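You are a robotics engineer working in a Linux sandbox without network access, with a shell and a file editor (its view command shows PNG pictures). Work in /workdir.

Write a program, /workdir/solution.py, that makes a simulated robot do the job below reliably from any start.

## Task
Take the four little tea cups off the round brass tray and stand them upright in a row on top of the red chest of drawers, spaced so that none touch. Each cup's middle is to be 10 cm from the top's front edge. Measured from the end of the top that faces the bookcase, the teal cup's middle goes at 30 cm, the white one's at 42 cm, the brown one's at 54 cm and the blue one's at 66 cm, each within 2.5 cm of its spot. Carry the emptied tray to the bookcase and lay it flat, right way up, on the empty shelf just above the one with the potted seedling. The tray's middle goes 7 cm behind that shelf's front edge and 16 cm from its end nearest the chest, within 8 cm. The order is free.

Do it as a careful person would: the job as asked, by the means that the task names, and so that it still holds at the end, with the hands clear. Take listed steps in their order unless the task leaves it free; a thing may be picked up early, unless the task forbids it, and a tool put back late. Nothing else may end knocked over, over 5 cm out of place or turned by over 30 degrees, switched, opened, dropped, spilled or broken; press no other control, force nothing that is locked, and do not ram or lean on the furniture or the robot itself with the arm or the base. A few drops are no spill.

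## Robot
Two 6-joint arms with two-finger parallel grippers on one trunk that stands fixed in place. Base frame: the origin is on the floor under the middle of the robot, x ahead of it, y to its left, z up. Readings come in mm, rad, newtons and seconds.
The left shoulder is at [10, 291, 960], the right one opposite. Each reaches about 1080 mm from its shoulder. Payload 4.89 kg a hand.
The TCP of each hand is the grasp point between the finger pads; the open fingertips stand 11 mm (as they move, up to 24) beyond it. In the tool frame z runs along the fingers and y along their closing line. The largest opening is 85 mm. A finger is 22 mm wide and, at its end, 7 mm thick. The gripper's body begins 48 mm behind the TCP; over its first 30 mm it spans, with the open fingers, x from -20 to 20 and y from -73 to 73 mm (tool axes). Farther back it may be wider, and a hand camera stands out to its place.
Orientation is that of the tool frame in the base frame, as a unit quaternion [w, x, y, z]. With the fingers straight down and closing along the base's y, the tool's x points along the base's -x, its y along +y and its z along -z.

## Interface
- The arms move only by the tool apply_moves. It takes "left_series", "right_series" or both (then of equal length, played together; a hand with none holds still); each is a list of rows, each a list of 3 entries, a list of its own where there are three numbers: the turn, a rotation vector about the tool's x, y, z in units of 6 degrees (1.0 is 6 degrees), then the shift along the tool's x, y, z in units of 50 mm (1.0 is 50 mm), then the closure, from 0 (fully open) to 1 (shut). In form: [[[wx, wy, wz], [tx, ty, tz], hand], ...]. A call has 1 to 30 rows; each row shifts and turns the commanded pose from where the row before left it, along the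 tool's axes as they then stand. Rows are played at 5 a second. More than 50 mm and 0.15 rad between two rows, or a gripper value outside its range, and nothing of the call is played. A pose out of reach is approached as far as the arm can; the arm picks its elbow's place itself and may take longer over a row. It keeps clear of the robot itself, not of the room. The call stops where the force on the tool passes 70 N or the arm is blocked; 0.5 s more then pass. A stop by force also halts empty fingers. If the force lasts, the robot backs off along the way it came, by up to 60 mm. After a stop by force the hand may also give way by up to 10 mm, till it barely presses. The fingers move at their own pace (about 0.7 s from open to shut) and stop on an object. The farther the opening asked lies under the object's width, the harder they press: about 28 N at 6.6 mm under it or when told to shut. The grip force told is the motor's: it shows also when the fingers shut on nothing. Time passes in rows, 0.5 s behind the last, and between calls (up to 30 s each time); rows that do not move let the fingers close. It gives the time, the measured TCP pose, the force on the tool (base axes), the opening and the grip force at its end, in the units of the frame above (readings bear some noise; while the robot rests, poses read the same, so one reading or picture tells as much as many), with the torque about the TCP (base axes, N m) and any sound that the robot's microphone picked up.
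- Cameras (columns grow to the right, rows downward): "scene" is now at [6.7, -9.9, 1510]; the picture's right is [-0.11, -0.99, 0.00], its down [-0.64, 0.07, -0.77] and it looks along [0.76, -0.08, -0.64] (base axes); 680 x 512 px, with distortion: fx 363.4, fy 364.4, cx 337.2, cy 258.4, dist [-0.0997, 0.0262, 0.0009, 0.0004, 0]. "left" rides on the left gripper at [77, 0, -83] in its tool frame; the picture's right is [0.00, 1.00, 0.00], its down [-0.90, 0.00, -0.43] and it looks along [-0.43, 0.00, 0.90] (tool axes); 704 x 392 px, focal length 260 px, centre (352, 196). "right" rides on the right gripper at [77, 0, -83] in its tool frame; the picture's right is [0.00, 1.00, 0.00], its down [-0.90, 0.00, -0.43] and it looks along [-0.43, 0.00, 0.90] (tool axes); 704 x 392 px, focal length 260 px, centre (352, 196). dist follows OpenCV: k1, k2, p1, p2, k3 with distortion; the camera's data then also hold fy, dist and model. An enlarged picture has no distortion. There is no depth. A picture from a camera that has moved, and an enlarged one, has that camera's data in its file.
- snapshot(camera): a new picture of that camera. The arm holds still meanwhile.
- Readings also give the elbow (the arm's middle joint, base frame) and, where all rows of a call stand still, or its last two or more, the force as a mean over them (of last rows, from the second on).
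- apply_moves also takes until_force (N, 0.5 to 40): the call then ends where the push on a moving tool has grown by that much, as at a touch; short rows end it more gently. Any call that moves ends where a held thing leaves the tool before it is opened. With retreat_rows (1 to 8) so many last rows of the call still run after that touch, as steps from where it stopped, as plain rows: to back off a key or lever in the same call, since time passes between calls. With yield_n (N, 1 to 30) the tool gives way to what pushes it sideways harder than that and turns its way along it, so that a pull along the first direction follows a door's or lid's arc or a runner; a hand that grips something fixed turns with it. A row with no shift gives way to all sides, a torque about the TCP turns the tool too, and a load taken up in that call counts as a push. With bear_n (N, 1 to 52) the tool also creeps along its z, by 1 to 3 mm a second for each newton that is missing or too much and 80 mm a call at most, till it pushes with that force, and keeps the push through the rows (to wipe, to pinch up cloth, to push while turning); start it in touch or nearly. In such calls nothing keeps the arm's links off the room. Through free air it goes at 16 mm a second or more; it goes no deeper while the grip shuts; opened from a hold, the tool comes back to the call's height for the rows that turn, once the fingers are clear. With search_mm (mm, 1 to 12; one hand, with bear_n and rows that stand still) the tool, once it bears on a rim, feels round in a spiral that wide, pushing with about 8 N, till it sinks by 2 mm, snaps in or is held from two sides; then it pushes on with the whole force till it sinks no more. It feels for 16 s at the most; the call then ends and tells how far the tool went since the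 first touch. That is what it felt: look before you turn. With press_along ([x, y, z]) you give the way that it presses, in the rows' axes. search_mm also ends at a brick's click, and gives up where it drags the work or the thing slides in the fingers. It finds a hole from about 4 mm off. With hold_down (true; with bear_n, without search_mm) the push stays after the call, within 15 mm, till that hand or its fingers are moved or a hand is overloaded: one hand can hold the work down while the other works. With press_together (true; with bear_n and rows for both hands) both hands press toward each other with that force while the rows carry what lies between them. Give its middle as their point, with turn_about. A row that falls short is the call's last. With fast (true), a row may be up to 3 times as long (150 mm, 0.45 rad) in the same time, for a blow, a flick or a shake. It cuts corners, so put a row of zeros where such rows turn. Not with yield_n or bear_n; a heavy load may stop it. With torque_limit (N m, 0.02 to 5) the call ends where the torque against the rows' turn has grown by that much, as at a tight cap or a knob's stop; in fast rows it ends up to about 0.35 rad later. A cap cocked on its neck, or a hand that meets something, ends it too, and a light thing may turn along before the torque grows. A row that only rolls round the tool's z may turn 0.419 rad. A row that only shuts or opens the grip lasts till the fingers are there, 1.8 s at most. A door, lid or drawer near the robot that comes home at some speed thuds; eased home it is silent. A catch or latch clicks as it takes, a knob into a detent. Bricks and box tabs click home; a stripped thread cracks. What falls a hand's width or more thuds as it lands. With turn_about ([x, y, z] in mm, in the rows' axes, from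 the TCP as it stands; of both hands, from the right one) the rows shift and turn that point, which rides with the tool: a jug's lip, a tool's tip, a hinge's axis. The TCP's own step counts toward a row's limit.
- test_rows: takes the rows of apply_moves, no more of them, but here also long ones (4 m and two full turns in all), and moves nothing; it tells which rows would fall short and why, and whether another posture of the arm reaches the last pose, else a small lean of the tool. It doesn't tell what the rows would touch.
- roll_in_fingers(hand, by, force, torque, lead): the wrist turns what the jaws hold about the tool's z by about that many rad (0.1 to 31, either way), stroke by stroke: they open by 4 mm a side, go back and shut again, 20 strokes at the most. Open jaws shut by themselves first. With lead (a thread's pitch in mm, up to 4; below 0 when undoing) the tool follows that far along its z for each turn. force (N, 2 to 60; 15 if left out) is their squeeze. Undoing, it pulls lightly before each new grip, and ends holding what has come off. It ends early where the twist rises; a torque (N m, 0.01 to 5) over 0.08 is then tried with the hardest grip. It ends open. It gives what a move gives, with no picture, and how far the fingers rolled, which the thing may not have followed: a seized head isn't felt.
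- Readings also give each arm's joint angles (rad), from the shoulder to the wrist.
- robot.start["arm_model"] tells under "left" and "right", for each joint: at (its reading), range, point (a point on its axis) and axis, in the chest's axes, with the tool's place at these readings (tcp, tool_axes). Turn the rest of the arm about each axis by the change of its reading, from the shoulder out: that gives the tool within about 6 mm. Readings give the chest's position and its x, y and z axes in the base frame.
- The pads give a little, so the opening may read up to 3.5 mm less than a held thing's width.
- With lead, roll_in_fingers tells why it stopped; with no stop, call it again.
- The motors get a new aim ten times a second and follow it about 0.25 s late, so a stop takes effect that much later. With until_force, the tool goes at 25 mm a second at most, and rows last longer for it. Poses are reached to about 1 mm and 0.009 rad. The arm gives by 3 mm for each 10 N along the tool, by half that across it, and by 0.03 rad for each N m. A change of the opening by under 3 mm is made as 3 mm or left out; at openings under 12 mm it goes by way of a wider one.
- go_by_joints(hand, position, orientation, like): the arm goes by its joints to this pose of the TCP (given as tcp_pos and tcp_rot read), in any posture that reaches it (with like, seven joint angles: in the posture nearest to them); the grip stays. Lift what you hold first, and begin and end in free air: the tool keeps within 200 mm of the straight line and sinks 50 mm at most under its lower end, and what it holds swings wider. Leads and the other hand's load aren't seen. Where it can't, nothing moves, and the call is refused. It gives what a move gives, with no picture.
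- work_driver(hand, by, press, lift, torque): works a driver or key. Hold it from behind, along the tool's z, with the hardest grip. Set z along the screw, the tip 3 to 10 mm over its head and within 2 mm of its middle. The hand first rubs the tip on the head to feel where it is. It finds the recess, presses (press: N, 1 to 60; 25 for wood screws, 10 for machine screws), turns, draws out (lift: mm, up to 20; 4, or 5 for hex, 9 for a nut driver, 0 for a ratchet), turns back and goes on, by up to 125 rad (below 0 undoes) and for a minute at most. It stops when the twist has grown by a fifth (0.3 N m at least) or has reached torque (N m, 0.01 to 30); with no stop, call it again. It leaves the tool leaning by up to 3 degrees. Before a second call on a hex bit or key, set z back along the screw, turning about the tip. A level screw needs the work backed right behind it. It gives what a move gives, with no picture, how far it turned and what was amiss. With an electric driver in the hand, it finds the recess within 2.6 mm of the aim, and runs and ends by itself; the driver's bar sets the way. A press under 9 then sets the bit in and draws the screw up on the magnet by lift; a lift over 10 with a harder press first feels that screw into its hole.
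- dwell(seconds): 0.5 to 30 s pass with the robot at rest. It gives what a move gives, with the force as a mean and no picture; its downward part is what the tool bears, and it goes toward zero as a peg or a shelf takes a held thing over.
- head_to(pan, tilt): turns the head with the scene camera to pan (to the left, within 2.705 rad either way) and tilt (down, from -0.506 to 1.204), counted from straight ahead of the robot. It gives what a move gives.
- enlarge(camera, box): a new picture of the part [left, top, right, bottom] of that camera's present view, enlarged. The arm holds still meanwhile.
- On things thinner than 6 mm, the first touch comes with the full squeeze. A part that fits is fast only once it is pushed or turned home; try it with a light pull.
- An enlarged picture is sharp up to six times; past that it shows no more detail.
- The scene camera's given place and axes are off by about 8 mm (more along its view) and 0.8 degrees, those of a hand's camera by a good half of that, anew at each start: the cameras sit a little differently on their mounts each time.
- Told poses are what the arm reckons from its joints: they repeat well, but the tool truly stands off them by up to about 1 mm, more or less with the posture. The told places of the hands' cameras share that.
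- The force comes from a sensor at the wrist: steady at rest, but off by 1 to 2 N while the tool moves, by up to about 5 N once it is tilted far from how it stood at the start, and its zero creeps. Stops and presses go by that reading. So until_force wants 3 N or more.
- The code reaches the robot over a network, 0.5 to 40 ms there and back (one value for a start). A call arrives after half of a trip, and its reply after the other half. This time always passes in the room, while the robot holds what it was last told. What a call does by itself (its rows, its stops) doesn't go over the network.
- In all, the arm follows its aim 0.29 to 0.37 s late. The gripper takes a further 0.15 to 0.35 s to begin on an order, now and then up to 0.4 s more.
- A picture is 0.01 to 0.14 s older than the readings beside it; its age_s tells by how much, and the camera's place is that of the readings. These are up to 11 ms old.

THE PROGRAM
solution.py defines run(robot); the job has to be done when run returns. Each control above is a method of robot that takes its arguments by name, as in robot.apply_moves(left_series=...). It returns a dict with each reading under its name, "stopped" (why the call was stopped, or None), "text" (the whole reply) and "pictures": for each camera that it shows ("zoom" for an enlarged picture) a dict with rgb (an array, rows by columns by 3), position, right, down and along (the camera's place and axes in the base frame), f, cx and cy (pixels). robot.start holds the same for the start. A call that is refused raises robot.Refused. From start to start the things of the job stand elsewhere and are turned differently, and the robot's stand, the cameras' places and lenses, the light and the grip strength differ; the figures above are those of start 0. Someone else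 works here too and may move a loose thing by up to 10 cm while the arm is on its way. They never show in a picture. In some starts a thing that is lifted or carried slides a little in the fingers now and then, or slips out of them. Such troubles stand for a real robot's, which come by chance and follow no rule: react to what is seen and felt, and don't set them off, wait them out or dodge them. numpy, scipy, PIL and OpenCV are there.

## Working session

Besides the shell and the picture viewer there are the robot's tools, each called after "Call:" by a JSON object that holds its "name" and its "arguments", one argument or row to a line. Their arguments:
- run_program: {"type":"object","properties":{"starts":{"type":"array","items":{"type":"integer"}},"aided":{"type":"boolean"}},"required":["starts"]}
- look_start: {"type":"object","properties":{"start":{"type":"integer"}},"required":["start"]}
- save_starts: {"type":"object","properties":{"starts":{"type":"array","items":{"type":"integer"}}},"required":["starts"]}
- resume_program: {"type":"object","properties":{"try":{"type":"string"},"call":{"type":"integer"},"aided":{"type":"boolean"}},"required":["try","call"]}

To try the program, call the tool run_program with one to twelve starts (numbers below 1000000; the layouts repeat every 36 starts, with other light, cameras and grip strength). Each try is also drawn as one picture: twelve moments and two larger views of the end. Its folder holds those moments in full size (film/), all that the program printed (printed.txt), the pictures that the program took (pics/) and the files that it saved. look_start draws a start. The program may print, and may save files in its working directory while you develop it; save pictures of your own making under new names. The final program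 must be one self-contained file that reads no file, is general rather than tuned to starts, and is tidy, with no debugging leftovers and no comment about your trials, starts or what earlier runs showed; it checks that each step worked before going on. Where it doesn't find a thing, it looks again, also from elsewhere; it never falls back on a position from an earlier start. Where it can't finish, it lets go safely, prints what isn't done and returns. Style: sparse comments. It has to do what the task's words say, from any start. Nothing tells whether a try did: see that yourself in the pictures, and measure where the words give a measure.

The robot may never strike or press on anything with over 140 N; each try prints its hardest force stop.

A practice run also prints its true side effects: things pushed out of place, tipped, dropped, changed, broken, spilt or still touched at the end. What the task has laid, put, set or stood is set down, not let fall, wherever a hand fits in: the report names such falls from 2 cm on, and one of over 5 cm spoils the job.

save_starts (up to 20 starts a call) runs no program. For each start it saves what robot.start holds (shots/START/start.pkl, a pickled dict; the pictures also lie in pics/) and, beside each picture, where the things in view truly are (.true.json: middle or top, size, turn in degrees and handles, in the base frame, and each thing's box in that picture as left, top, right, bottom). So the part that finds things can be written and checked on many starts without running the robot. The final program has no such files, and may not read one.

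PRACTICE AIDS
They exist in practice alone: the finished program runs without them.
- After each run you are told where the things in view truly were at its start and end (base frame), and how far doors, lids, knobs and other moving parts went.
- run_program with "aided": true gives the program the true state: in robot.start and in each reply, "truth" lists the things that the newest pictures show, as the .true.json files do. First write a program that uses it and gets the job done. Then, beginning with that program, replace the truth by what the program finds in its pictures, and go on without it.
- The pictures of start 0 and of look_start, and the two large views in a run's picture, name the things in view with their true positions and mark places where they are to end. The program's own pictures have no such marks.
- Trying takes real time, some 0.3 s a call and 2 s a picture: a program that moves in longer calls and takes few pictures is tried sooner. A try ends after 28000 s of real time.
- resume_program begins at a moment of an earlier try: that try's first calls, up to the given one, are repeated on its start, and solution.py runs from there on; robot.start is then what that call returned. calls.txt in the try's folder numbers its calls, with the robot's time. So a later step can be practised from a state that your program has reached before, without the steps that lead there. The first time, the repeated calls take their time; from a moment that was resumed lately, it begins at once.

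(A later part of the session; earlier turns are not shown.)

```bash
cd /workdir && ls && wc -l src/*.py solution.py && cat dev.sh mk.sh && cat src/a_head.py src/b_arm.py src/c_move.py
```

```text
dev.sh
devlib.py
dl.py
e1.py
e2.py
e3.py
e4.py
e5.py
e6.py
ed.py
f1.txt
f2.txt
fake.py
ld.py
mk.sh
mont.py
mounts.pkl
mounts2.pkl
mounts3.pkl
pics
prog.py
rims.pkl
runs
shots
sol_013.py
solution.py
src
src_012
src_old
start0
t1.py
t10.py
t11.py
t12.py
t13.py
t14.py
t15.py
t16.py
t17.py
t18.py
t19.py
t2.py
t20.py
t21.py
t22.py
t23.py
t24.py
t25.py
t26.py
t27.py
t28.py
t3.py
t4.py
t5.py
t6.py
t7.py
t8.py
t9.py
t_fake.py
t_ik.py
t_plan.py
t_plan2.py
tab.py
v1.py
    54 src/a_head.py
   122 src/b_arm.py
   123 src/c_move.py
    64 src/collect.py
   124 src/d_view.py
   173 src/e_find.py
    14 src/exp.py
   107 src/f_eyes.py
    65 src/g_plan.py
   342 src/h_job.py
   163 src/proto.py
    66 src/z_dev.py
  1176 solution.py
  2593 total
sh mk.sh a_head.py b_arm.py c_move.py d_view.py e_find.py f_eyes.py g_plan.py h_job.py z_dev.py
cd /workdir/src; cat "$@" > ../solution.py
"""Stands four tea cups in a row on the red chest and shelves their brass tray."""
import itertools
from collections import namedtuple
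from contextlib import contextmanager, suppress

import cv2
import numpy as np
from scipy import ndimage
from scipy.optimize import least_squares, linear_sum_assignment
from scipy.spatial.distance import cdist
from scipy.spatial.transform import Rotation

# Lengths are in mm and angles in degrees, unless said otherwise.
SPOT_ALONG, SPOT_BACK = {'teal': 300, 'white': 420, 'brown': 540, 'blue': 660}, 100
TRAY_ALONG, TRAY_BACK = 160, 70

CUP_R, CUP_H, RIM_EDGES = 31.0, 43.0, (28.3, 30.7)
TRAY_R, TRAY_RIM, TRAY_FLOOR = 110.0, 18.0, 5.0
# Log ratios of a cup's wall to its cream inside: red over green, blue over green, brightness.
GLAZES = {'teal': (-0.82, 0.26, 0.0), 'white': (-0.1, 0.22, 0.75),
          'brown': (0.23, -0.11, -0.2), 'blue': (-0.43, 0.73, 0.0)}

OPENING = 85.0
LENS = np.array([77.0, 0.0, -83.0])
LENS_AXES = np.array([[0, 1, 0], [-0.9025, 0, -0.4307], [-0.4307, 0, 0.9025]]).T
UP = np.array([0.0, 0.0, 1.0])


class Trouble(Exception):
    """A step did not work."""


def unit(v):
    return v / (np.linalg.norm(v, axis=-1, keepdims=True) + 1e-12)


def heading(az):
    return np.array([np.cos(np.radians(az)), np.sin(np.radians(az)), 0.0])


def bearing(v):
    return float(np.degrees(np.arctan2(v[1], v[0])))


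def wrap(angle):
    return (angle + 180.0) % 360.0 - 180.0


def gap(a, b):
    return float(np.hypot(a[0] - b[0], a[1] - b[1]))


def at_height(p, z):
    return np.array([p[0], p[1], z], float)

class Pose(namedtuple('Pose', 'p az tilt roll', defaults=(0.0,))):
    """The fingers lean from straight down by tilt towards az, and roll about themselves."""

    @property
    def axes(self):
        u, t, r = heading(self.az), np.radians(self.tilt), np.radians(self.roll)
        z = u * np.sin(t) - UP * np.cos(t)
        x = -u * np.cos(t) - UP * np.sin(t)
        y = np.array([-u[1], u[0], 0.0])
        return np.array([x * np.cos(r) + y * np.sin(r), y * np.cos(r) - x * np.sin(r), z]).T

    def moved(self, shift):
        return self._replace(p=self.p + shift)

    def backed(self, distance):
        return self.moved(-distance * self.axes[:, 2])


def between(a, b, step=40.0, turn=7.0):
    swing = abs(b.az - a.az) + abs(b.tilt - a.tilt) + abs(b.roll - a.roll)
    n = max(1, int(np.ceil(max(np.linalg.norm(b.p - a.p) / step, swing / turn))))
    return [Pose(*(u + (v - u) * i / n for u, v in zip(a, b))) for i in range(1, n + 1)]


class Arm:
    """Closed-form kinematics of one arm in its elbow-up posture."""

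    def __init__(self, start, hand):
        model = start['arm_model'][hand]
        self.flip = np.array([1.0, -1.0 if hand == 'left' else 1.0, 1.0])
        origin = np.array(start['chest position'])
        point = (np.array(model['point']) + origin) * self.flip
        tcp = (np.array(model['tcp']) + origin) * self.flip
        q1 = model['at'][0]
        side = np.array([-np.sin(q1), np.cos(q1), 0.0])
        in_plane = lambda v: np.linalg.norm(v - side * (v @ side))
        self.base = point[0]
        self.upper, self.fore = in_plane(point[3] - point[1]), in_plane(point[4] - point[3])
        self.offset = (point[5] - point[0]) @ side
        fifth = unit(np.array(model['axis'][5]) * self.flip)
        wrist = point[5] + fifth * ((tcp - point[5]) @ fifth)
        self.link, self.reach = np.linalg.norm(wrist - point[5]), np.linalg.norm(tcp - wrist)
        self.limits = np.delete(np.array(model['range']), 2, axis=0)

    def solve(self, pose):
        """Joint angles (rad) and spheres round the links, or None if the pose is awkward."""
        axes = pose.axes
        p, x, z = pose.p * self.flip, axes[:, 0] * self.flip, axes[:, 2] * self.flip
        wrist = p - self.reach * z
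        d = wrist - self.base
        rho = np.hypot(d[0], d[1])
        if rho < self.offset + 60:
            return None
        q1 = np.arctan2(d[1], d[0]) - np.arcsin(self.offset / rho)
        u, n = np.array([np.cos(q1), np.sin(q1), 0]), np.array([-np.sin(q1), np.cos(q1), 0])
        lean = np.arctan2(z @ u, -z[2])
        link = u * np.cos(lean) + UP * np.sin(lean)
        knee = wrist - self.link * link
        h, v = (knee - self.base) @ u, knee[2] - self.base[2]
        bend = (h * h + v * v - self.upper ** 2 - self.fore ** 2) / (2 * self.upper * self.fore)
        if not -0.93 < bend < 0.93 or abs(z @ n) > 0.94:
            return None
        q3 = np.arccos(bend)
        q2 = np.arctan2(h, v) - np.arctan2(self.fore * np.sin(q3), self.upper + self.fore * bend)
        across = link[[2, 0, 1]] * z[[1, 2, 0]] - link[[1, 2, 0]] * z[[2, 0, 1]]
        q = np.array([q1, q2, q3, lean + q2 + q3, np.pi / 2 - np.arcsin(z @ n),
                      np.arctan2(-across @ x, -link @ x)])
        if np.any(q < self.limits[:, 0] + 0.1) or np.any(q > self.limits[:, 1] - 0.1):
            return None
        elbow = self.base + self.upper * (u * np.sin(q2) + UP * np.cos(q2))
        cuff = knee - self.offset * n
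        rods = [(elbow, elbow + self.offset * n, 65), (elbow, cuff, 52), (cuff - 15 * n, knee, 50),
                (knee - 15 * link, wrist, 48), (wrist - 15 * z, p - 110 * z, 46)]
        s = np.linspace(0, 1, 6)[:, None]
        spheres = [np.c_[(a + (b - a) * s) * self.flip, np.full(6, r)] for a, b, r in rods]
        return q, np.vstack(spheres + [carried(HAND_SPHERES, pose)])


HAND_SPHERES = np.array([(0, y, -68, 22) for y in (-52, -26, 0, 26, 52)]
                        + [(0, y, -95, 35) for y in (-30, 30)]
                        + [(77, 0, -88, 25), (50, 0, -105, 22)], float)
FINGER_SPHERES = np.array([(0, y, z, 16) for y in (-40, 0, 40) for z in (-28, 4)], float)


def carried(spheres, pose):
    return np.c_[pose.p + spheres[:, :3] @ pose.axes.T, spheres[:, 3]]


def fingertip(opening):
    """How far the fingers reach beyond the grasp point; they stretch as they close."""
    return 11 + 13 * np.sqrt(max(0.0, 1 - opening / OPENING))


def finger_points(pose, opening):
    """Points on the outline of both fingers, as spheres without size."""
    outline = ((0, 0), (7, 0), (0, 12), (8, 12), (0, 24), (11, 24), (0, 37), (16, 37), (22, 50))
    grid = itertools.product((-11, -5.5, 0, 5.5, 11), (-1, 1), outline)
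    return carried(np.array([(x, side * (opening / 2 + out), fingertip(opening) - back, 0)
                             for x, side, (out, back) in grid]), pose)


class Ledge(namedtuple('Ledge', 'corner back along')):
    """A level board: a front corner, the way to its back and the way along its front."""

    def point(self, along, back, up=0.0):
        return self.corner + along * self.along + back * self.back + up * UP

    def local(self, points):
        return (np.asarray(points)[..., :3] - self.corner) @ np.array([self.along, self.back, UP]).T


def box_distance(points, low, high):
    outside = np.maximum(np.asarray(low) - points, points - np.asarray(high))
    return np.linalg.norm(np.maximum(outside, 0), axis=-1) + np.minimum(outside.max(-1), 0)



def post_distance(points, posts):
    """From each point to the nearest upright cylinder, given as x, y, top and radius."""
    side, above = cdist(points[:, :2], posts[:, :2]) - posts[:, 3], points[:, 2:3] - posts[:, 2]
    return (np.hypot(np.maximum(side, 0), np.maximum(above, 0)) + np.minimum(np.maximum(side, above), 0)).min(1)


def closure(opening):
    return float(np.clip(1 - opening / OPENING, 0, 1))


class Body:
    """Moves the hands along paths that keep clear of what has been found so far."""

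    def __init__(self, robot):
        self.robot, self.state = robot, robot.start
        self.arms = {hand: Arm(robot.start, hand) for hand in ('left', 'right')}
        self.aim = {hand: self.measured_pose(hand) for hand in self.arms}
        self.grip = {hand: closure(self.width(hand)) for hand in self.arms}
        self.trail = []
        self.chest = self.shelf = self.depth = None
        self.headroom = 0.0
        self.neck = np.array([[*robot.start['chest position'][:2], 2000.0, 35.0]])
        self.posts = np.zeros((0, 4))

    def tool(self, hand):
        w, x, y, z = self.state[hand + '_tcp_rot']
        return np.array(self.state[hand + '_tcp_pos'], float), Rotation.from_quat([x, y, z, w]).as_matrix()

    def measured_pose(self, hand):
        p, axes = self.tool(hand)
        tilt = float(np.degrees(np.arccos(np.clip(-axes[2, 2], -1, 1))))
        if tilt < 3:
            return Pose(p, bearing(-axes[:, 0]), 0.0)
        az = bearing(axes[:, 2])
        return Pose(p, az, tilt, bearing(Pose(p, az, tilt).axes.T @ axes[:, 0]))

    def width(self, hand):
        return self.state[hand + '_gripper_width']

    def room(self, spheres):
        """How far the spheres stay from the robot's neck, loose things, the chest, the wall and the bookcase."""
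        far, distances = 3000, [post_distance(spheres, np.vstack([self.neck, self.posts]))]
        if self.chest:
            local = self.chest.local(spheres)
            distances += [box_distance(local, (0, 0, -far), (far, far, 0)),
                          box_distance(local, (0, -30, -far), (far, far, -85)), self.depth - local[:, 1]]
        if self.shelf:
            local = self.shelf.local(spheres)
            distances += [box_distance(local, (-25, -8, -far), (0, far, far)),
                          box_distance(local, (-25, -8, -far), (far, far, 0)),
                          box_distance(local, (-25, -8, self.headroom), (far, far, far))]
        return float(np.min(np.min(distances, axis=0) - spheres[:, 3]))

    def clearance(self, hand, poses, fingers=True):
        least, last = np.inf, None
        for pose in poses:
            solved = self.arms[hand].solve(pose)
            if solved is None or (last is not None and np.abs(solved[0] - last).max() > 0.6):
                return -np.inf
            spheres = np.vstack([solved[1], carried(FINGER_SPHERES, pose)]) if fingers else solved[1]
            least, last = min(least, self.room(spheres)), solved[0]
        return least

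    def play(self, hand, poses, **options):
        """Follows the poses; gives the reason if the robot stopped short."""
        for first in range(0, len(poses), 30):
            p, axes = self.tool(hand)
            rows, part = [], poses[first:first + 30]
            for pose in part:
                turn = Rotation.from_matrix(axes.T @ pose.axes).as_rotvec()
                shift = axes.T @ (pose.p - p)
                turn *= min(1.0, 0.148 / max(np.linalg.norm(turn), 1e-9))
                shift *= min(1.0, 49.5 / max(np.linalg.norm(shift), 1e-9))
                rows.append([(turn / np.radians(6)).tolist(), (shift / 50).tolist(), self.grip[hand]])
                p, axes = p + axes @ shift, axes @ Rotation.from_rotvec(turn).as_matrix()
            self.state = self.robot.apply_moves(**{hand + '_series': rows}, **options)
            p, axes = self.tool(hand)
            misses = [np.linalg.norm(pose.p - p) + 100 * np.linalg.norm(pose.axes - axes) for pose in part]
            if self.state['stopped'] or misses[-1] > 20:
                reached = int(np.argmin(misses))
                self.trail += part[:reached]
                self.aim[hand] = part[reached]._replace(p=p)
                return self.state['stopped'] or 'the arm fell short'
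            self.trail += part
            self.aim[hand] = part[-1]
        return None

    def line(self, hand, goal, step=40.0, **options):
        start = self.aim[hand]
        return self.play(hand, between(start, goal._replace(az=start.az + wrap(goal.az - start.az)), step), **options)

    def jaws(self, hand, opening):
        self.grip[hand] = closure(opening)
        self.state = self.robot.apply_moves(**{hand + '_series': [[[0, 0, 0], [0, 0, 0], self.grip[hand]]]})

    def route(self, hand, goal, start=None, step=40.0, attempts=range(150)):
        """A free path to the goal. The first two attempts go direct, the rest by way of a point above both ends."""
        start = start or self.aim[hand]
        margin = min(20.0, self.clearance(hand, [start]) - 3, self.clearance(hand, [goal]) - 3)
        turn, chance = wrap(goal.az - start.az), np.random.default_rng(attempts[0])
        for attempt in attempts:
            end = goal._replace(az=start.az + (turn - np.copysign(360, turn) if attempt % 2 else turn))
            corners = [start, end]
            if attempt > 1:
                spread = min(1.0, attempt / 40)
                p = at_height((start.p + end.p) / 2, max(start.p[2], end.p[2]))
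                p += spread * chance.uniform((-250, -200, 0), (80, 200, 150))
                az, tilt = (start.az + end.az) / 2, (start.tilt + end.tilt) / 2
                corners.insert(1, Pose(p, az + spread * chance.uniform(-50, 50),
                                       tilt * (1 - spread * chance.uniform()), (start.roll + end.roll) / 2))
            path = [pose for a, b in zip(corners, corners[1:]) for pose in between(a, b, step)]
            if self.clearance(hand, [start] + path) > max(margin, -20):
                return path
        return None

    def travel(self, hand, goal):
        for first in (0, 30, 60):
            path = self.route(hand, goal, attempts=range(first, first + 150))
            if path and not self.play(hand, path):
                return
        raise Trouble(f'the {hand} hand found no way to {np.round(goal.p)}')

    def park(self):
        for hand, arm in self.arms.items():
            place = np.array([330.0, -440.0, 900.0]) * arm.flip
            if np.linalg.norm(self.aim[hand].p - place) > 5:
                self.travel(hand, Pose(place, 0.0, 0.0))
```

```bash
cd /workdir && cat src/d_view.py src/e_find.py
```

```text
class View:
    """One picture with its camera; mount is the error of the camera's told place, axes and focal length."""

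    def __init__(self, picture, opening, mount):
        self.rgb = np.ascontiguousarray(picture['rgb'][..., :3]).astype(np.float32)
        self.middle = np.array([picture['cx'], picture['cy']])
        self.dist = np.zeros(5) if picture.get('dist') is None else np.array(picture['dist'], float)
        self.told = (np.array(picture['position'], float),
                     Rotation.from_matrix(np.array([picture[k] for k in ('right', 'down', 'along')]).T).as_matrix(),
                     np.array([picture['f'], picture.get('fy') or picture['f']]))
        self.opening = opening
        self.remount(mount)

    def remount(self, mount):
        position, axes, focal = self.told
        self.position = position + axes @ mount[:3]
        self.axes = axes @ Rotation.from_rotvec(mount[3:6]).as_matrix()
        self.focal = focal * np.exp(mount[6])

    def scale(self, points):
        """Pixels to a millimetre at the points."""
        return self.focal[0] / ((points - self.position) @ self.axes[:, 2])

    def project(self, points):
        """Pixels of the points, and whether they are in sight."""
        local = (points - self.position) @ self.axes
        depth = np.maximum(local[..., 2], 1e-3)
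        x, y = np.clip(local[..., 0] / depth, -1.6, 1.6), np.clip(local[..., 1] / depth, -1.6, 1.6)
        k1, k2, p1, p2, k3 = self.dist
        r2 = x * x + y * y
        gain = 1 + r2 * (k1 + r2 * (k2 + r2 * k3))
        uv = np.stack([x * gain + 2 * p1 * x * y + p2 * (r2 + 2 * x * x),
                       y * gain + p1 * (r2 + 2 * y * y) + 2 * p2 * x * y], -1) * self.focal + self.middle
        size = np.array(self.rgb.shape[1::-1])
        seen = (local[..., 2] > 20) & np.all((uv > 2) & (uv < size - 3), axis=-1)
        if self.opening is not None:
            seen &= ~self.behind_fingers(local)
        return uv, seen

    def behind_fingers(self, local):
        rays = local @ LENS_AXES.T
        hidden = np.zeros(rays.shape[:-1], bool)
        for face in (14.0, 0.0, -14.0):
            share = (face - LENS[0]) / np.minimum(rays[..., 0], -1e-6)
            out = np.abs(share * rays[..., 1]) - self.opening / 2
            back = fingertip(self.opening) + 9 - (LENS[2] + share * rays[..., 2])
            hidden |= (share < 1) & (back > 0) & ((out > -5) & (out < 15 + 0.8 * back) | (back > 68))
        return hidden

    def sample(self, points):
        """Colours at a grid of points, and whether they are in sight."""
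        uv, seen = self.project(points)
        uv = (uv - 0.5).astype(np.float32)
        return cv2.remap(self.rgb, uv[..., 0], uv[..., 1], cv2.INTER_LINEAR, borderMode=cv2.BORDER_REPLICATE), seen

    def ray(self, pixel):
        matrix = np.array([[self.focal[0], 0, self.middle[0]], [0, self.focal[1], self.middle[1]], [0, 0, 1]])
        x, y = cv2.undistortPoints(np.array([[pixel]], float), matrix, self.dist).ravel()
        return unit(self.axes @ [x, y, 1])

    def on_level(self, pixel, z):
        ray = self.ray(pixel)
        return self.position + ray * (z - self.position[2]) / ray[2]

    def slide(self, points, z):
        """The points at height z that hide the given ones or are hidden by them."""
        rays = points - self.position
        return self.position + rays * (z - self.position[2]) / rays[..., 2:]


def tone(rgb):
    return np.log(rgb + 16.0)


def hue_and_saturation(rgb):
    hsv = cv2.cvtColor(rgb.astype(np.float32) / 255, cv2.COLOR_RGB2HSV)
    return wrap(hsv[..., 0]), hsv[..., 1]


def balanced(view):
    """The channel gains that make the pale parts of the picture grey."""
    saturation = hue_and_saturation(view.rgb)[1]
    pale = np.median(view.rgb[saturation <= np.percentile(saturation, 20)], axis=0) + 1
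    return pale.mean() / pale


def flat_grid(origin, first, us, second, vs):
    return origin + np.asarray(us)[:, None, None] * first + np.asarray(vs)[None, :, None] * second


def level_grid(centre, half, step):
    offsets = np.arange(-half, half + step / 2, step)
    return flat_grid(centre, heading(0), offsets, heading(90), offsets)


def circle_grid(centre, radii, count=72):
    spokes = np.array([heading(az) for az in np.arange(count) * 360 / count])
    return centre + spokes[:, None] * np.asarray(radii, float)[None, :, None]


def edge_field(view, grid, faint=0.07):
    """Edges on a grid as complex numbers: up to 1 in size, at twice the angle of their normal."""
    rgb, seen = view.sample(grid)
    shade, seen = tone(rgb), ndimage.binary_erosion(seen)
    slope = sum((ndimage.gaussian_filter(shade[..., c], 1.0, order=(1, 0))
                 + 1j * ndimage.gaussian_filter(shade[..., c], 1.0, order=(0, 1))) ** 2 for c in range(3))
    return slope * seen / (np.abs(slope) + faint ** 2)


def ring_votes(field, radius):
    """For each cell, the share of a circle round it that lies on edges; the radius is in cells."""
    cells = np.arange(-int(radius) - 5, int(radius) + 6)
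    offset = cells[:, None] + 1j * cells
    ring = np.exp(-0.5 * ((np.abs(offset) - radius) / 1.2) ** 2)
    kernel = ring / ring.sum() * np.exp(2j * np.angle(offset))
    return sum(cv2.filter2D(part(field).astype(np.float32), -1, part(kernel).astype(np.float32),
                            borderType=cv2.BORDER_CONSTANT) for part in (np.real, np.imag))


def peaks(values, floor, spacing):
    """Indices of the local maxima, highest first."""
    best = (values == ndimage.maximum_filter(values, spacing)) & (values > floor)
    return sorted(zip(*np.nonzero(best)), key=lambda index: -values[index])


def fit_ring(view, centre, edges, reach):
    """Shifts and widens level circles till they lie on edges; gives their middle and scale."""
    step = reach / 16
    offsets = np.arange(-48, 49) * step
    blur = max(0.3, 0.7 * np.linalg.norm(centre - view.position) / view.focal[0])
    response = 0
    for radius in edges:
        rgb, seen = view.sample(circle_grid(centre, radius + offsets))
        slope = np.linalg.norm(ndimage.gaussian_filter1d(tone(rgb), blur / step, axis=1, order=1), axis=-1)
        response = response + seen * slope / (slope + 0.25 * step)
    spokes = circle_grid(np.zeros(3), [1.0])[:, 0, :2]
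    trials = np.array(list(itertools.product(range(-16, 17), range(-16, 17), range(-8, 9))))
    index = np.rint(trials[:, :2] @ spokes.T + trials[:, 2:]).astype(int) + len(offsets) // 2
    score = response[np.arange(len(spokes)), index].sum(1)
    x, y, wider = step * np.average(trials, 0, np.maximum(score - 0.98 * score.max(), 0) + 1e-12)
    return centre + [x, y, 0], 1 + wider / np.mean(edges)


def is_cream(view, centre):
    red, green, blue = np.median(tone(view.sample(level_grid(centre, 15, 3.0))[0]), axis=(0, 1))
    return red - blue < 0.58 and red - green < 0.25


def find_rims(view, centre, half, spread=1.0):
    """The middles of the cup rims about level with a point; their size in the picture gives their distance."""
    grid = level_grid(centre, half, 1.0)
    field = edge_field(view, grid)
    scales = np.geomspace(1 / spread, spread, 1 + 2 * int(np.log(spread) / 0.025))
    votes = np.array([ring_votes(field, np.mean(RIM_EDGES) * scale) for scale in scales])
    rims = []
    for i, j in [cell for cell in peaks(votes.max(0), 0.5, 55) if is_cream(view, grid[cell])][:4]:
        rough = scales[votes[:, i, j].argmax()]
        rim, scale = fit_ring(view, grid[i, j], np.multiply(RIM_EDGES, rough), 3.0)
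        rims.append(view.position + (rim - view.position) / (rough * scale))
    return rims


def has_sunk(view, rim):
    """Whether a held cup's rim fits better well below where it was gripped."""
    votes = [ring_votes(edge_field(view, level_grid(rim - drop * UP, 42, 1.0)), np.mean(RIM_EDGES))[38:47, 38:47].max()
             for drop in range(-2, 27, 2)]
    return max(votes[7:]) > max(votes[:4]) + 0.1


def find_tray(view, near, half=130.0):
    """The middle of the tray's underside, if it lies level with the given point and near it."""
    grid = level_grid(near + TRAY_RIM * UP, half + TRAY_R + 10, 2.0)
    found = peaks(ring_votes(edge_field(view, grid), TRAY_R / 2.0), 0.25, 30)
    return fit_ring(view, grid[found[0]], [TRAY_R], 5.0)[0] - TRAY_RIM * UP if found else None


def brass_patches(view):
    """The middle pixels of the brass-coloured patches, largest first."""
    hue, saturation = hue_and_saturation(cv2.GaussianBlur(view.rgb, (0, 0), 1.0) * balanced(view))
    brass = ndimage.binary_opening((hue > 35) & (hue < 62) & (saturation > 0.5), iterations=1)
    stats = cv2.connectedComponentsWithStats(ndimage.binary_closing(brass, iterations=4).astype(np.uint8))[2][1:]
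    return [(x + w / 2, y + h / 2) for x, y, w, h, area in sorted(stats, key=lambda s: -s[4]) if area > 150]


def glaze(view, rim):
    """The colour of a cup's near wall against that of its inside, in the terms of GLAZES."""
    toward = bearing(view.position - rim)
    spokes = np.array([heading(toward + turn) for turn in range(-50, 51, 5)])[:, None]
    depths = np.arange(2.0, 7.0)[:, None] * UP
    wall, inside = (np.median(tone(view.sample(rim + radius * spokes - depths)[0]), axis=(0, 1))
                    for radius in (CUP_R - 1, 5.0))
    red, green, blue = wall - inside
    return red - green, blue - green, (red + green + blue) / 3


def name_cups(rims, glazes):
    weights = np.array([1, 1, 0.3])
    unlike = cdist(np.reshape(glazes, (-1, 3)) * weights, np.array(list(GLAZES.values())) * weights)
    return {list(GLAZES)[j]: rims[i] for i, j in zip(*linear_sum_assignment(unlike)) if unlike[i, j] < 0.4}


def find_seedling(view):
    """The ray to green leaves that rise from a broad terracotta patch."""
    rgb = cv2.GaussianBlur(view.rgb, (0, 0), 0.8) * balanced(view)
    hue, saturation = hue_and_saturation(rgb)
    clay = (hue > 10) & (hue < 23) & (saturation > 0.45)
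    clay = cv2.morphologyEx(clay.astype(np.uint8), cv2.MORPH_OPEN, np.ones((13, 13), np.uint8))
    leaves = (hue > 70) & (hue < 150) & (saturation > 0.3)
    wood = (hue > 0) & (hue < 50) & (saturation > 0.2)
    score = (ndimage.gaussian_filter(leaves * 1.0, 3) * ndimage.uniform_filter(wood * 1.0, 35) ** 2
             * np.roll(ndimage.gaussian_filter(clay * 1.0, 8), -22, axis=0))
    row, column = np.unravel_index(score.argmax(), score.shape)
    return view.ray((column, row)) if score.max() > 0.04 else None


def line_strength(views, origin, across, offsets, way, span, tray=None):
    """For parallel lines in a plane, how well the pictures agree that an edge runs along each."""
    grid = flat_grid(origin, across, offsets, way, np.linspace(*span, 80))
    total = count = 0
    for view in views:
        rgb, seen = view.sample(grid)
        if tray is not None:
            for height, radius in ((0, TRAY_R - 15), (TRAY_RIM, TRAY_R + 8), (CUP_H + TRAY_FLOOR, TRAY_R - 10)):
                seen &= np.linalg.norm((view.slide(grid, tray[2] + height) - tray)[..., :2], axis=-1) > radius
        fine, broad = (ndimage.gaussian_filter1d(tone(rgb), blur, axis=0, order=1) for blur in (1.0, 2.5))
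        share = seen.mean(1)
        slope = (np.clip(fine - broad, -0.06, 0.06) * seen[..., None]).mean(1) / (share[:, None] + 0.01)
        contrast = np.maximum(np.sum(slope * unit((fine * seen[..., None]).mean(1)), axis=1), 0)
        weight = np.minimum(share / 0.25, 1)
        total, count = total + weight * np.sqrt(contrast / (contrast + 0.015)), count + weight
    return (total / (count + 0.2)) ** 2


def find_top(views, tray, turns):
    """The top that the tray lies on, from the point of its front edge before the tray, and its depth."""
    offsets, depths = np.arange(0, 260, 2.0), np.arange(200, 600, 2.0)
    lines = np.array([line_strength(views, tray, -heading(az), offsets, heading(az + 90), (-60, 650), tray)
                      for az in turns])
    if lines.max() < 0.3:
        raise Trouble("the chest's front edge was not found")
    weights = np.maximum(lines - 0.85 * lines.max(), 0)
    az = np.average(turns, weights=weights.sum(1))
    top = Ledge(tray - offsets[weights.sum(0).argmax()] * heading(az), heading(az), heading(az + 90))
    return top, depths[line_strength(views, top.corner, top.back, depths, top.along, (0, 600), tray).argmax()]


def find_corner(views, top, depth, tray):
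    offsets = np.arange(20, 300, 2.0)
    ends = line_strength(views, top.corner, -top.along, offsets, top.back, (20, depth - 20), tray)
    if ends.max() < 0.4:
        raise Trouble("the chest's end was not found")
    return top.point(-offsets[ends.argmax()], 0)


def find_clutter(views, chest, depth, tray):
    """Posts wherever no picture shows the bare red top round the row of spots."""
    grid = flat_grid(chest.corner, chest.along, np.arange(200, 900, 12.0), chest.back, np.arange(15, depth - 15, 12.0))
    bare = np.linalg.norm(grid - tray, axis=-1) < TRAY_R + 60
    for view in views:
        rgb, seen = view.sample(grid)
        hue, saturation = hue_and_saturation(rgb)
        bare |= seen & (np.abs(hue) < 22) & (saturation > 0.15)
    covered = ndimage.binary_opening(~bare)
    return (np.c_[grid, np.zeros(covered.shape + (1,))] + [0, 0, 150, 25])[covered & ~ndimage.binary_erosion(covered)]


def board_votes(views, origin, back, backs, across, offsets, way, span):
    """Where the front of a board runs: two edges a board's thickness apart, the second at the offset."""
    edges = np.array([line_strength(views, origin + distance * back, across, offsets, way, span)
                      for distance in backs])
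    return np.sqrt(edges * np.max([np.roll(edges, cells, axis=1) for cells in range(8, 14)], axis=0))


def crossing(view, ray, chest, back):
    """How high above the chest's top a ray passes at this distance behind its front."""
    eye, slope = chest.local(view.position), chest.local(chest.corner + ray)
    return eye[2] + slope[2] * (back - eye[1]) / slope[1]


def find_shelf(views, chest, seedling):
    """The first board above the first view's ray to the seedling, from its front corner by the chest."""
    backs = np.arange(-60, 180, 3.0)
    floors = crossing(views[0], seedling, chest, backs)[:, None]
    heights = np.arange(floors.min() - 30, floors.max() + 280, 2.0)
    votes = board_votes(views, chest.corner, chest.back, backs, UP, heights, chest.along, (-560, -160))
    votes *= (heights > floors) & (heights < floors + 280)
    i, j = np.unravel_index(votes.argmax(), votes.shape)
    edge, ends = chest.point(0, backs[i], heights[j]), np.arange(-20, 220, 2.0)
    sides = (board_votes(views, edge, chest.back, np.arange(-15, 7, 3.0), -chest.along, ends, UP, (0, 270)).max(0)
             + line_strength(views[1:], edge, -chest.along, ends, chest.back, (10, 200)))
    NOTES.append((votes, sides))
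    if votes.max() < 0.5 or sides.max() < 0.75:
        return None
    return Ledge(edge - chest.along * ends[sides.argmax()], chest.back, -chest.along)

NOTES = []
```

```bash
cd /workdir && cat src/f_eyes.py src/g_plan.py src/z_dev.py
```

```text
# How far the scene camera and a hand's are likely to be off: in place, in axes (rad), in focal length (share).
MOUNT_DOUBTS = np.array([[7, 7, 7, 0.01, 0.01, 0.01, 0.02], [4, 4, 9, 0.007, 0.007, 0.007, 0.012]])


def vantage(target, az, tilt, distance):
    """The pose whose hand camera has the target in the part of its view that the fingers leave free."""
    pose = Pose(target, az, tilt)
    return pose.moved(-pose.axes @ (LENS + distance * np.array([-0.216, 0, 0.976])))


def fit_mounts(sightings, level):
    """Solves for the scene camera's mount, a hand camera's and the true level of the rims that both saw."""
    first, seen = sightings[0][0].slide(sightings[0][1], level), []
    for view, rims in sightings:
        flat = view.slide(rims, level)
        rims = rims[linear_sum_assignment(cdist(first - first.mean(0), flat - flat.mean(0)))[1]]
        seen.append((view, view.project(rims)[0], view.scale(rims)))

    def unpack(x):
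        return x[:14].reshape(2, 7) * MOUNT_DOUBTS, first + 10 * np.c_[x[15:].reshape(-1, 2), np.full(len(first), x[14])]

    def misses(x):
        (mounts, rims), errors = unpack(x), []
        for i, (view, pixels, scales) in enumerate(seen):
            view.remount(mounts[min(i, 1)])
            errors.append(np.c_[(view.project(rims)[0] - pixels) / scales[:, None] / 0.4,
                                (view.scale(rims) / scales - 1) / 0.008])
        return np.r_[np.ravel(errors), x[:14]]

    fit = least_squares(misses, np.zeros(15 + 2 * len(first)), loss='soft_l1', f_scale=2)
    NOTES.append(fit.fun[:-14])
    if np.percentile(np.abs(fit.fun), 95) > 6:
        raise Trouble('the pictures of the cups do not agree')
    mounts, rims = unpack(fit.x)
    return mounts, rims[0, 2]


class Eyes:
    """Takes pictures, and measures how each camera sits on its mount."""

    def __init__(self, body):
        self.body, self.robot = body, body.robot
        self.mounts = {camera: np.zeros(7) for camera in ('scene', 'left', 'right')}
        self.head = np.array(self.robot.start['pictures']['scene']['position'], float)

    def view(self, camera, picture, masked=True):
        return View(picture, self.body.width(camera) if masked and camera != 'scene' else None, self.mounts[camera])

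    def look(self, camera, masked=True):
        return self.view(camera, self.robot.snapshot(camera=camera)['pictures'][camera], masked)

    def face(self, point):
        x, y, z = point - self.head
        self.robot.head_to(pan=float(np.arctan2(y, x)), tilt=float(np.clip(np.arctan2(-z, np.hypot(x, y)), -0.5, 1.2)))

    def enlarge(self, camera, low, high):
        size = self.robot.start['pictures'][camera]['rgb'].shape[1::-1]
        box = np.clip([low, high], 0, size).astype(int).ravel().tolist()
        return self.view(camera, self.robot.enlarge(camera=camera, box=box)['pictures']['zoom'])

    def zoom(self, point, half):
        """Turns the head to a point and enlarges what lies round it."""
        self.face(point)
        lens = self.robot.start['pictures']['scene']
        middle, reach = np.array([lens['cx'], lens['cy']]), lens['f'] * half / np.linalg.norm(point - self.head)
        return self.enlarge('scene', middle - (reach, 0.75 * reach), middle + (reach, 0.75 * reach))

    def tour(self, hand, target, distance, count):
        """Takes the hand camera to poses round the target that differ as much as they can."""
        body = self.body
        options = [vantage(target, az, tilt, distance) for tilt in (-35, -20, 0, 20, 32) for az in range(-180, 180, 15)]
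        options = [pose for pose in options if body.clearance(hand, [pose]) > 30]

        def unlike(a, b):
            turn = np.arccos(np.clip((np.sum(a.axes * b.axes) - 1) / 2, -1, 1))
            return min(turn, 1.5) + 1.5 * np.arccos(min(1.0, a.axes[:, 2] @ b.axes[:, 2]))

        chosen = sorted(options, key=lambda pose: unlike(pose, body.aim[hand]))[:1]
        while 0 < len(chosen) < count:
            chosen.append(max(options, key=lambda pose: min(unlike(pose, other) for other in chosen)))
        for pose in sorted(chosen, key=lambda pose: body.arms[hand].solve(pose)[0][5]):
            if body.route(hand, pose):
                body.travel(hand, pose)
                yield pose

    def calibrate(self, hand, near):
        """Measures two cameras' mounts by the four cups near a point; gives the rims' level and the views."""
        views, sightings = [], []
        for pose in itertools.chain([None], self.tour(hand, near, 240, 5)):
            views.append(self.look(hand) if pose else self.zoom(near, 150))
            view, rims = views[-1], find_rims(views[-1], near, 150, 1.25)
            if pose and len(rims) == len(GLAZES):
                pixels = np.vstack([view.project(circle_grid(rim, [CUP_R + 8]))[0][:, 0] for rim in rims])
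                view = self.enlarge(hand, pixels.min(0), pixels.max(0))
                rims = find_rims(view, np.mean(rims, axis=0), 135, 1.03)
            if len(rims) == len(GLAZES):
                sightings.append((view, np.array(rims)))
        if len(sightings) < 4 or sightings[0][0] is not views[0]:
            raise Trouble(f'the {hand} camera did not see the cups from enough sides')
        (scene, self.mounts[hand]), level = fit_mounts(sightings, near[2])
        if not self.mounts['scene'].any():
            self.mounts['scene'] = scene
        for i, view in enumerate(views):
            view.remount(self.mounts[hand if i else 'scene'])
        return level, views


Load = namedtuple('Load', 'open shut widths lift')
CUP = Load(open=76.0, shut=50.0, widths=(54.0, 65.0), lift=60.0)
TRAY = Load(open=40.0, shut=0.0, widths=(5.0, 18.0), lift=50.0)
# The lower finger goes under the tray's rim, so that has to overhang the board.
TRAY_PINCH_R, TRAY_OVERHANG_BACK = 98.0, 58.0
SHELF_HEADROOM = 240.0

Move = namedtuple('Move', 'colour hand pick drop')


def cup_grips(body, hand, rim, opening, failed=()):
    """Poses with the fingers round a rim that keep clear of everything, with their worth, best first."""
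    rated = []
    for tilt, az in itertools.product((0, 12, 22, -15, -25, -35), range(-180, 180, 10)):
        pose = Pose(rim, az, tilt).backed(-5)
        fingers = body.room(finger_points(pose, opening))
        arm = body.clearance(hand, [pose, pose.moved(90 * UP)], fingers=False) if fingers > 3 else 0
        if arm > 12:
            tried = sum(gap(pose.p, other.p) < 20 and abs(wrap(az - other.az)) < 25 for other in failed)
            rated.append((min(fingers, 12) + 0.1 * min(arm, 50) - 0.08 * abs(tilt) - 5 * tried, pose))
    return sorted(rated, key=lambda grip: -grip[0])


def plan_move(body, colour, hand, rim, goal, failed):
    """The best way found for this hand to stand a cup at the goal, with its worth."""
    picks = cup_grips(body, hand, rim, CUP.open, failed)
    drops = cup_grips(body, hand, goal, OPENING) if picks else []
    for worth, pick in picks[:25]:
        alike = sorted((0.02 * abs(wrap(drop.az - pick.az)) - value, i) for i, (value, drop) in enumerate(drops)
                       if drop.tilt == pick.tilt)
        for drop in (drops[i][1] for _, i in alike[:5]):
            if (body.route(hand, drop.moved(CUP.lift * UP), pick.moved(CUP.lift * UP), attempts=range(2))
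                    and body.route(hand, pick.moved(90 * UP))):
                return worth, Move(colour, hand, pick, drop)
    return None


def tray_grip(tray, az):
    return Pose(tray - TRAY_PINCH_R * heading(az) + 10 * UP, az, 70.0, 90.0)


def tray_path(body, hand, tray, az):
    """Poses that take the tray round the bookcase's side to above its place, turning it as suits the arm."""
    shelf, lane = body.shelf, -TRAY_R - 25
    along, back, up = shelf.local(tray)
    corners = [(along, back, up + 25)]
    if along < 0:
        corners += [(along, min(back, -60), TRAY.lift), (-85, lane, TRAY.lift), (60, lane, TRAY.lift),
                    (TRAY_ALONG, -70, TRAY.lift)]
    corners = [Pose(shelf.point(*corner), 0, 0) for corner in corners + [(TRAY_ALONG, TRAY_OVERHANG_BACK, TRAY.lift)]]
    ways = {0: (0.0, body.arms[hand].solve(tray_grip(tray, az))[0], [])}
    for middle in (pose.p for a, b in zip(corners, corners[1:]) for pose in between(a, b, 15)):
        onward = {}
        for turn in {turn + change for turn in ways for change in (-2, 0, 2)}:
            pose = tray_grip(middle, az + turn)
            solved = body.arms[hand].solve(pose)
            if solved and body.room(solved[1]) > 15:
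                onward[turn] = min(((effort + np.sum((solved[0] - joints) ** 2), solved[0], path + [pose])
                                    for before, (effort, joints, path) in ways.items() if abs(before - turn) <= 2),
                                   key=lambda way: way[0])
        ways = onward
    square = [way for turn, way in ways.items() if abs(wrap(az + turn - bearing(shelf.back))) <= 12]
    return min(square, key=lambda way: way[0])[2] if square else None


import pickle, time, sys, io, traceback
_run = run
class Spy:
    def __init__(s, robot):
        s.r, s.start, s.Refused, s.pics, s.n = robot, robot.start, robot.Refused, [], 0
        s.f = open('dev.txt', 'w'); s.truth = {}; s.cups = []; s.t = 0
        s.note(robot.start)
    def note(s, reply):
        th = reply.get('truth') or []
        for t in th:
            s.truth[t['name']] = t
        return th
    def log(s, *a):
        print(*a, file=s.f, flush=True)
    def __getattr__(s, name):
        fn = getattr(s.r, name)
        def call(**kw):
            reply = fn(**kw); s.n += 1
            th = s.note(reply); who = [f.name for f in traceback.extract_stack()[-6:-1] if f.name not in ('<lambda>', 'insist', 'run', '<listcomp>', 'step', 'play', 'survey', '__enter__', '__exit__', 'new')][-3:]
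            s.t = reply.get('time_s', s.t)
            brief = [(t['name'][-3:], [round(v) for v in t['centre']], t['tilt']) for t in th if t['name'] in ('tea cup', 'offering tray')]
            if name in ('snapshot', 'enlarge'):
                p = list(reply['pictures'].values())[0]
                s.pics.append((s.n, kw['camera'], name, who, p, th, {k: v.copy() for k, v in JOB[0].eyes.mounts.items()}, None if kw['camera'] == 'scene' else JOB[0].body.width(kw['camera'])))
                s.log(s.n, s.t, name, kw['camera'], who, brief)
            elif name == 'apply_moves':
                h = 'left' if 'left_series' in kw else 'right'
                s.log(s.n, s.t, h, len(kw[h + '_series']), who, reply[h + '_tcp_pos'], 'F', reply[h + '_wrist_force'], 'T', reply[h + '_ft_torque'], 'w', reply[h + '_gripper_width'], reply[h + '_finger_force'], reply['stopped'] or '',
                      [l for l in reply['text'].split('\n') if not l.startswith(('left', 'right', 'chest', 'head', 'time', 'stopped'))] or '')
            return reply
        return call
JOB = []
def run(robot):
    spy = Spy(robot)
    np.set_printoptions(precision=1, suppress=True, linewidth=200)
    init = Job.__init__
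    def hook(self, r):
        JOB.append(self); init(self, r)
    Job.__init__ = hook
    def after(name, fn):
        old = getattr(Job, name)
        def new(self, *a):
            out = old(self, *a)
            try: fn(self, out, *a)
            except Exception as e: spy.log('#', name, 'no truth', repr(e))
            return out
        setattr(Job, name, new)
    corner = lambda: np.array(spy.truth['apothecary chest top']['top']) + [-178, -490, 0]
    after('survey_chest', lambda j, o: (spy.log('# mounts', j.eyes.mounts, 'res', np.abs(NOTES[-1]).max().round(2), NOTES[-1].std().round(2), len(NOTES[-1]) // 12), spy.log('# chest', j.body.chest.corner, round(bearing(j.body.chest.back), 2), j.body.depth, len(j.clutter)), spy.log('# chest err', j.body.chest.corner - corner())))
    after('survey_shelf', lambda j, o: (spy.log('# shelf', j.body.shelf.corner - j.body.chest.corner, [round(float(v.max()), 2) for v in NOTES[-1]], 'res', [(np.abs(n).max().round(2), len(n) // 12) for n in NOTES if isinstance(n, np.ndarray)]), spy.log('# shelf err', j.body.shelf.corner - corner() - [78, -70, 190])))
    def seen(j, o):
        spy.log('# seen', {k: v.round() for k, v in j.cups.items()}, j.tray.round())
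        cups = [np.array(t['centre']) for p in spy.pics[-3:] for t in p[5] if t['name'] == 'tea cup']
        spy.log('# seen err', {k: min((v - c for c in cups), key=lambda d: np.hypot(*d[:2]))[:2] for k, v in j.cups.items()}, (j.tray - spy.truth['offering tray']['centre'])[:2])
    after('look_over', seen)
    after('next_move', lambda j, o: spy.log('# move', o))
    after('confirm_tray', lambda j, o, h: spy.log('# tray err', (j.tray - spy.truth['offering tray']['centre'])[:2]))
    t0 = time.process_time()
    try:
        _run(spy)
    finally:
        spy.log('# cpu', round(time.process_time() - t0), 'sim', spy.t, 'calls', spy.n, 'pics', len(spy.pics))
        for p in spy.pics: p[4]['rgb'] = cv2.imencode('.png', p[4]['rgb'])[1]
        pickle.dump(spy.pics, open('pics.pkl', 'wb'))
```

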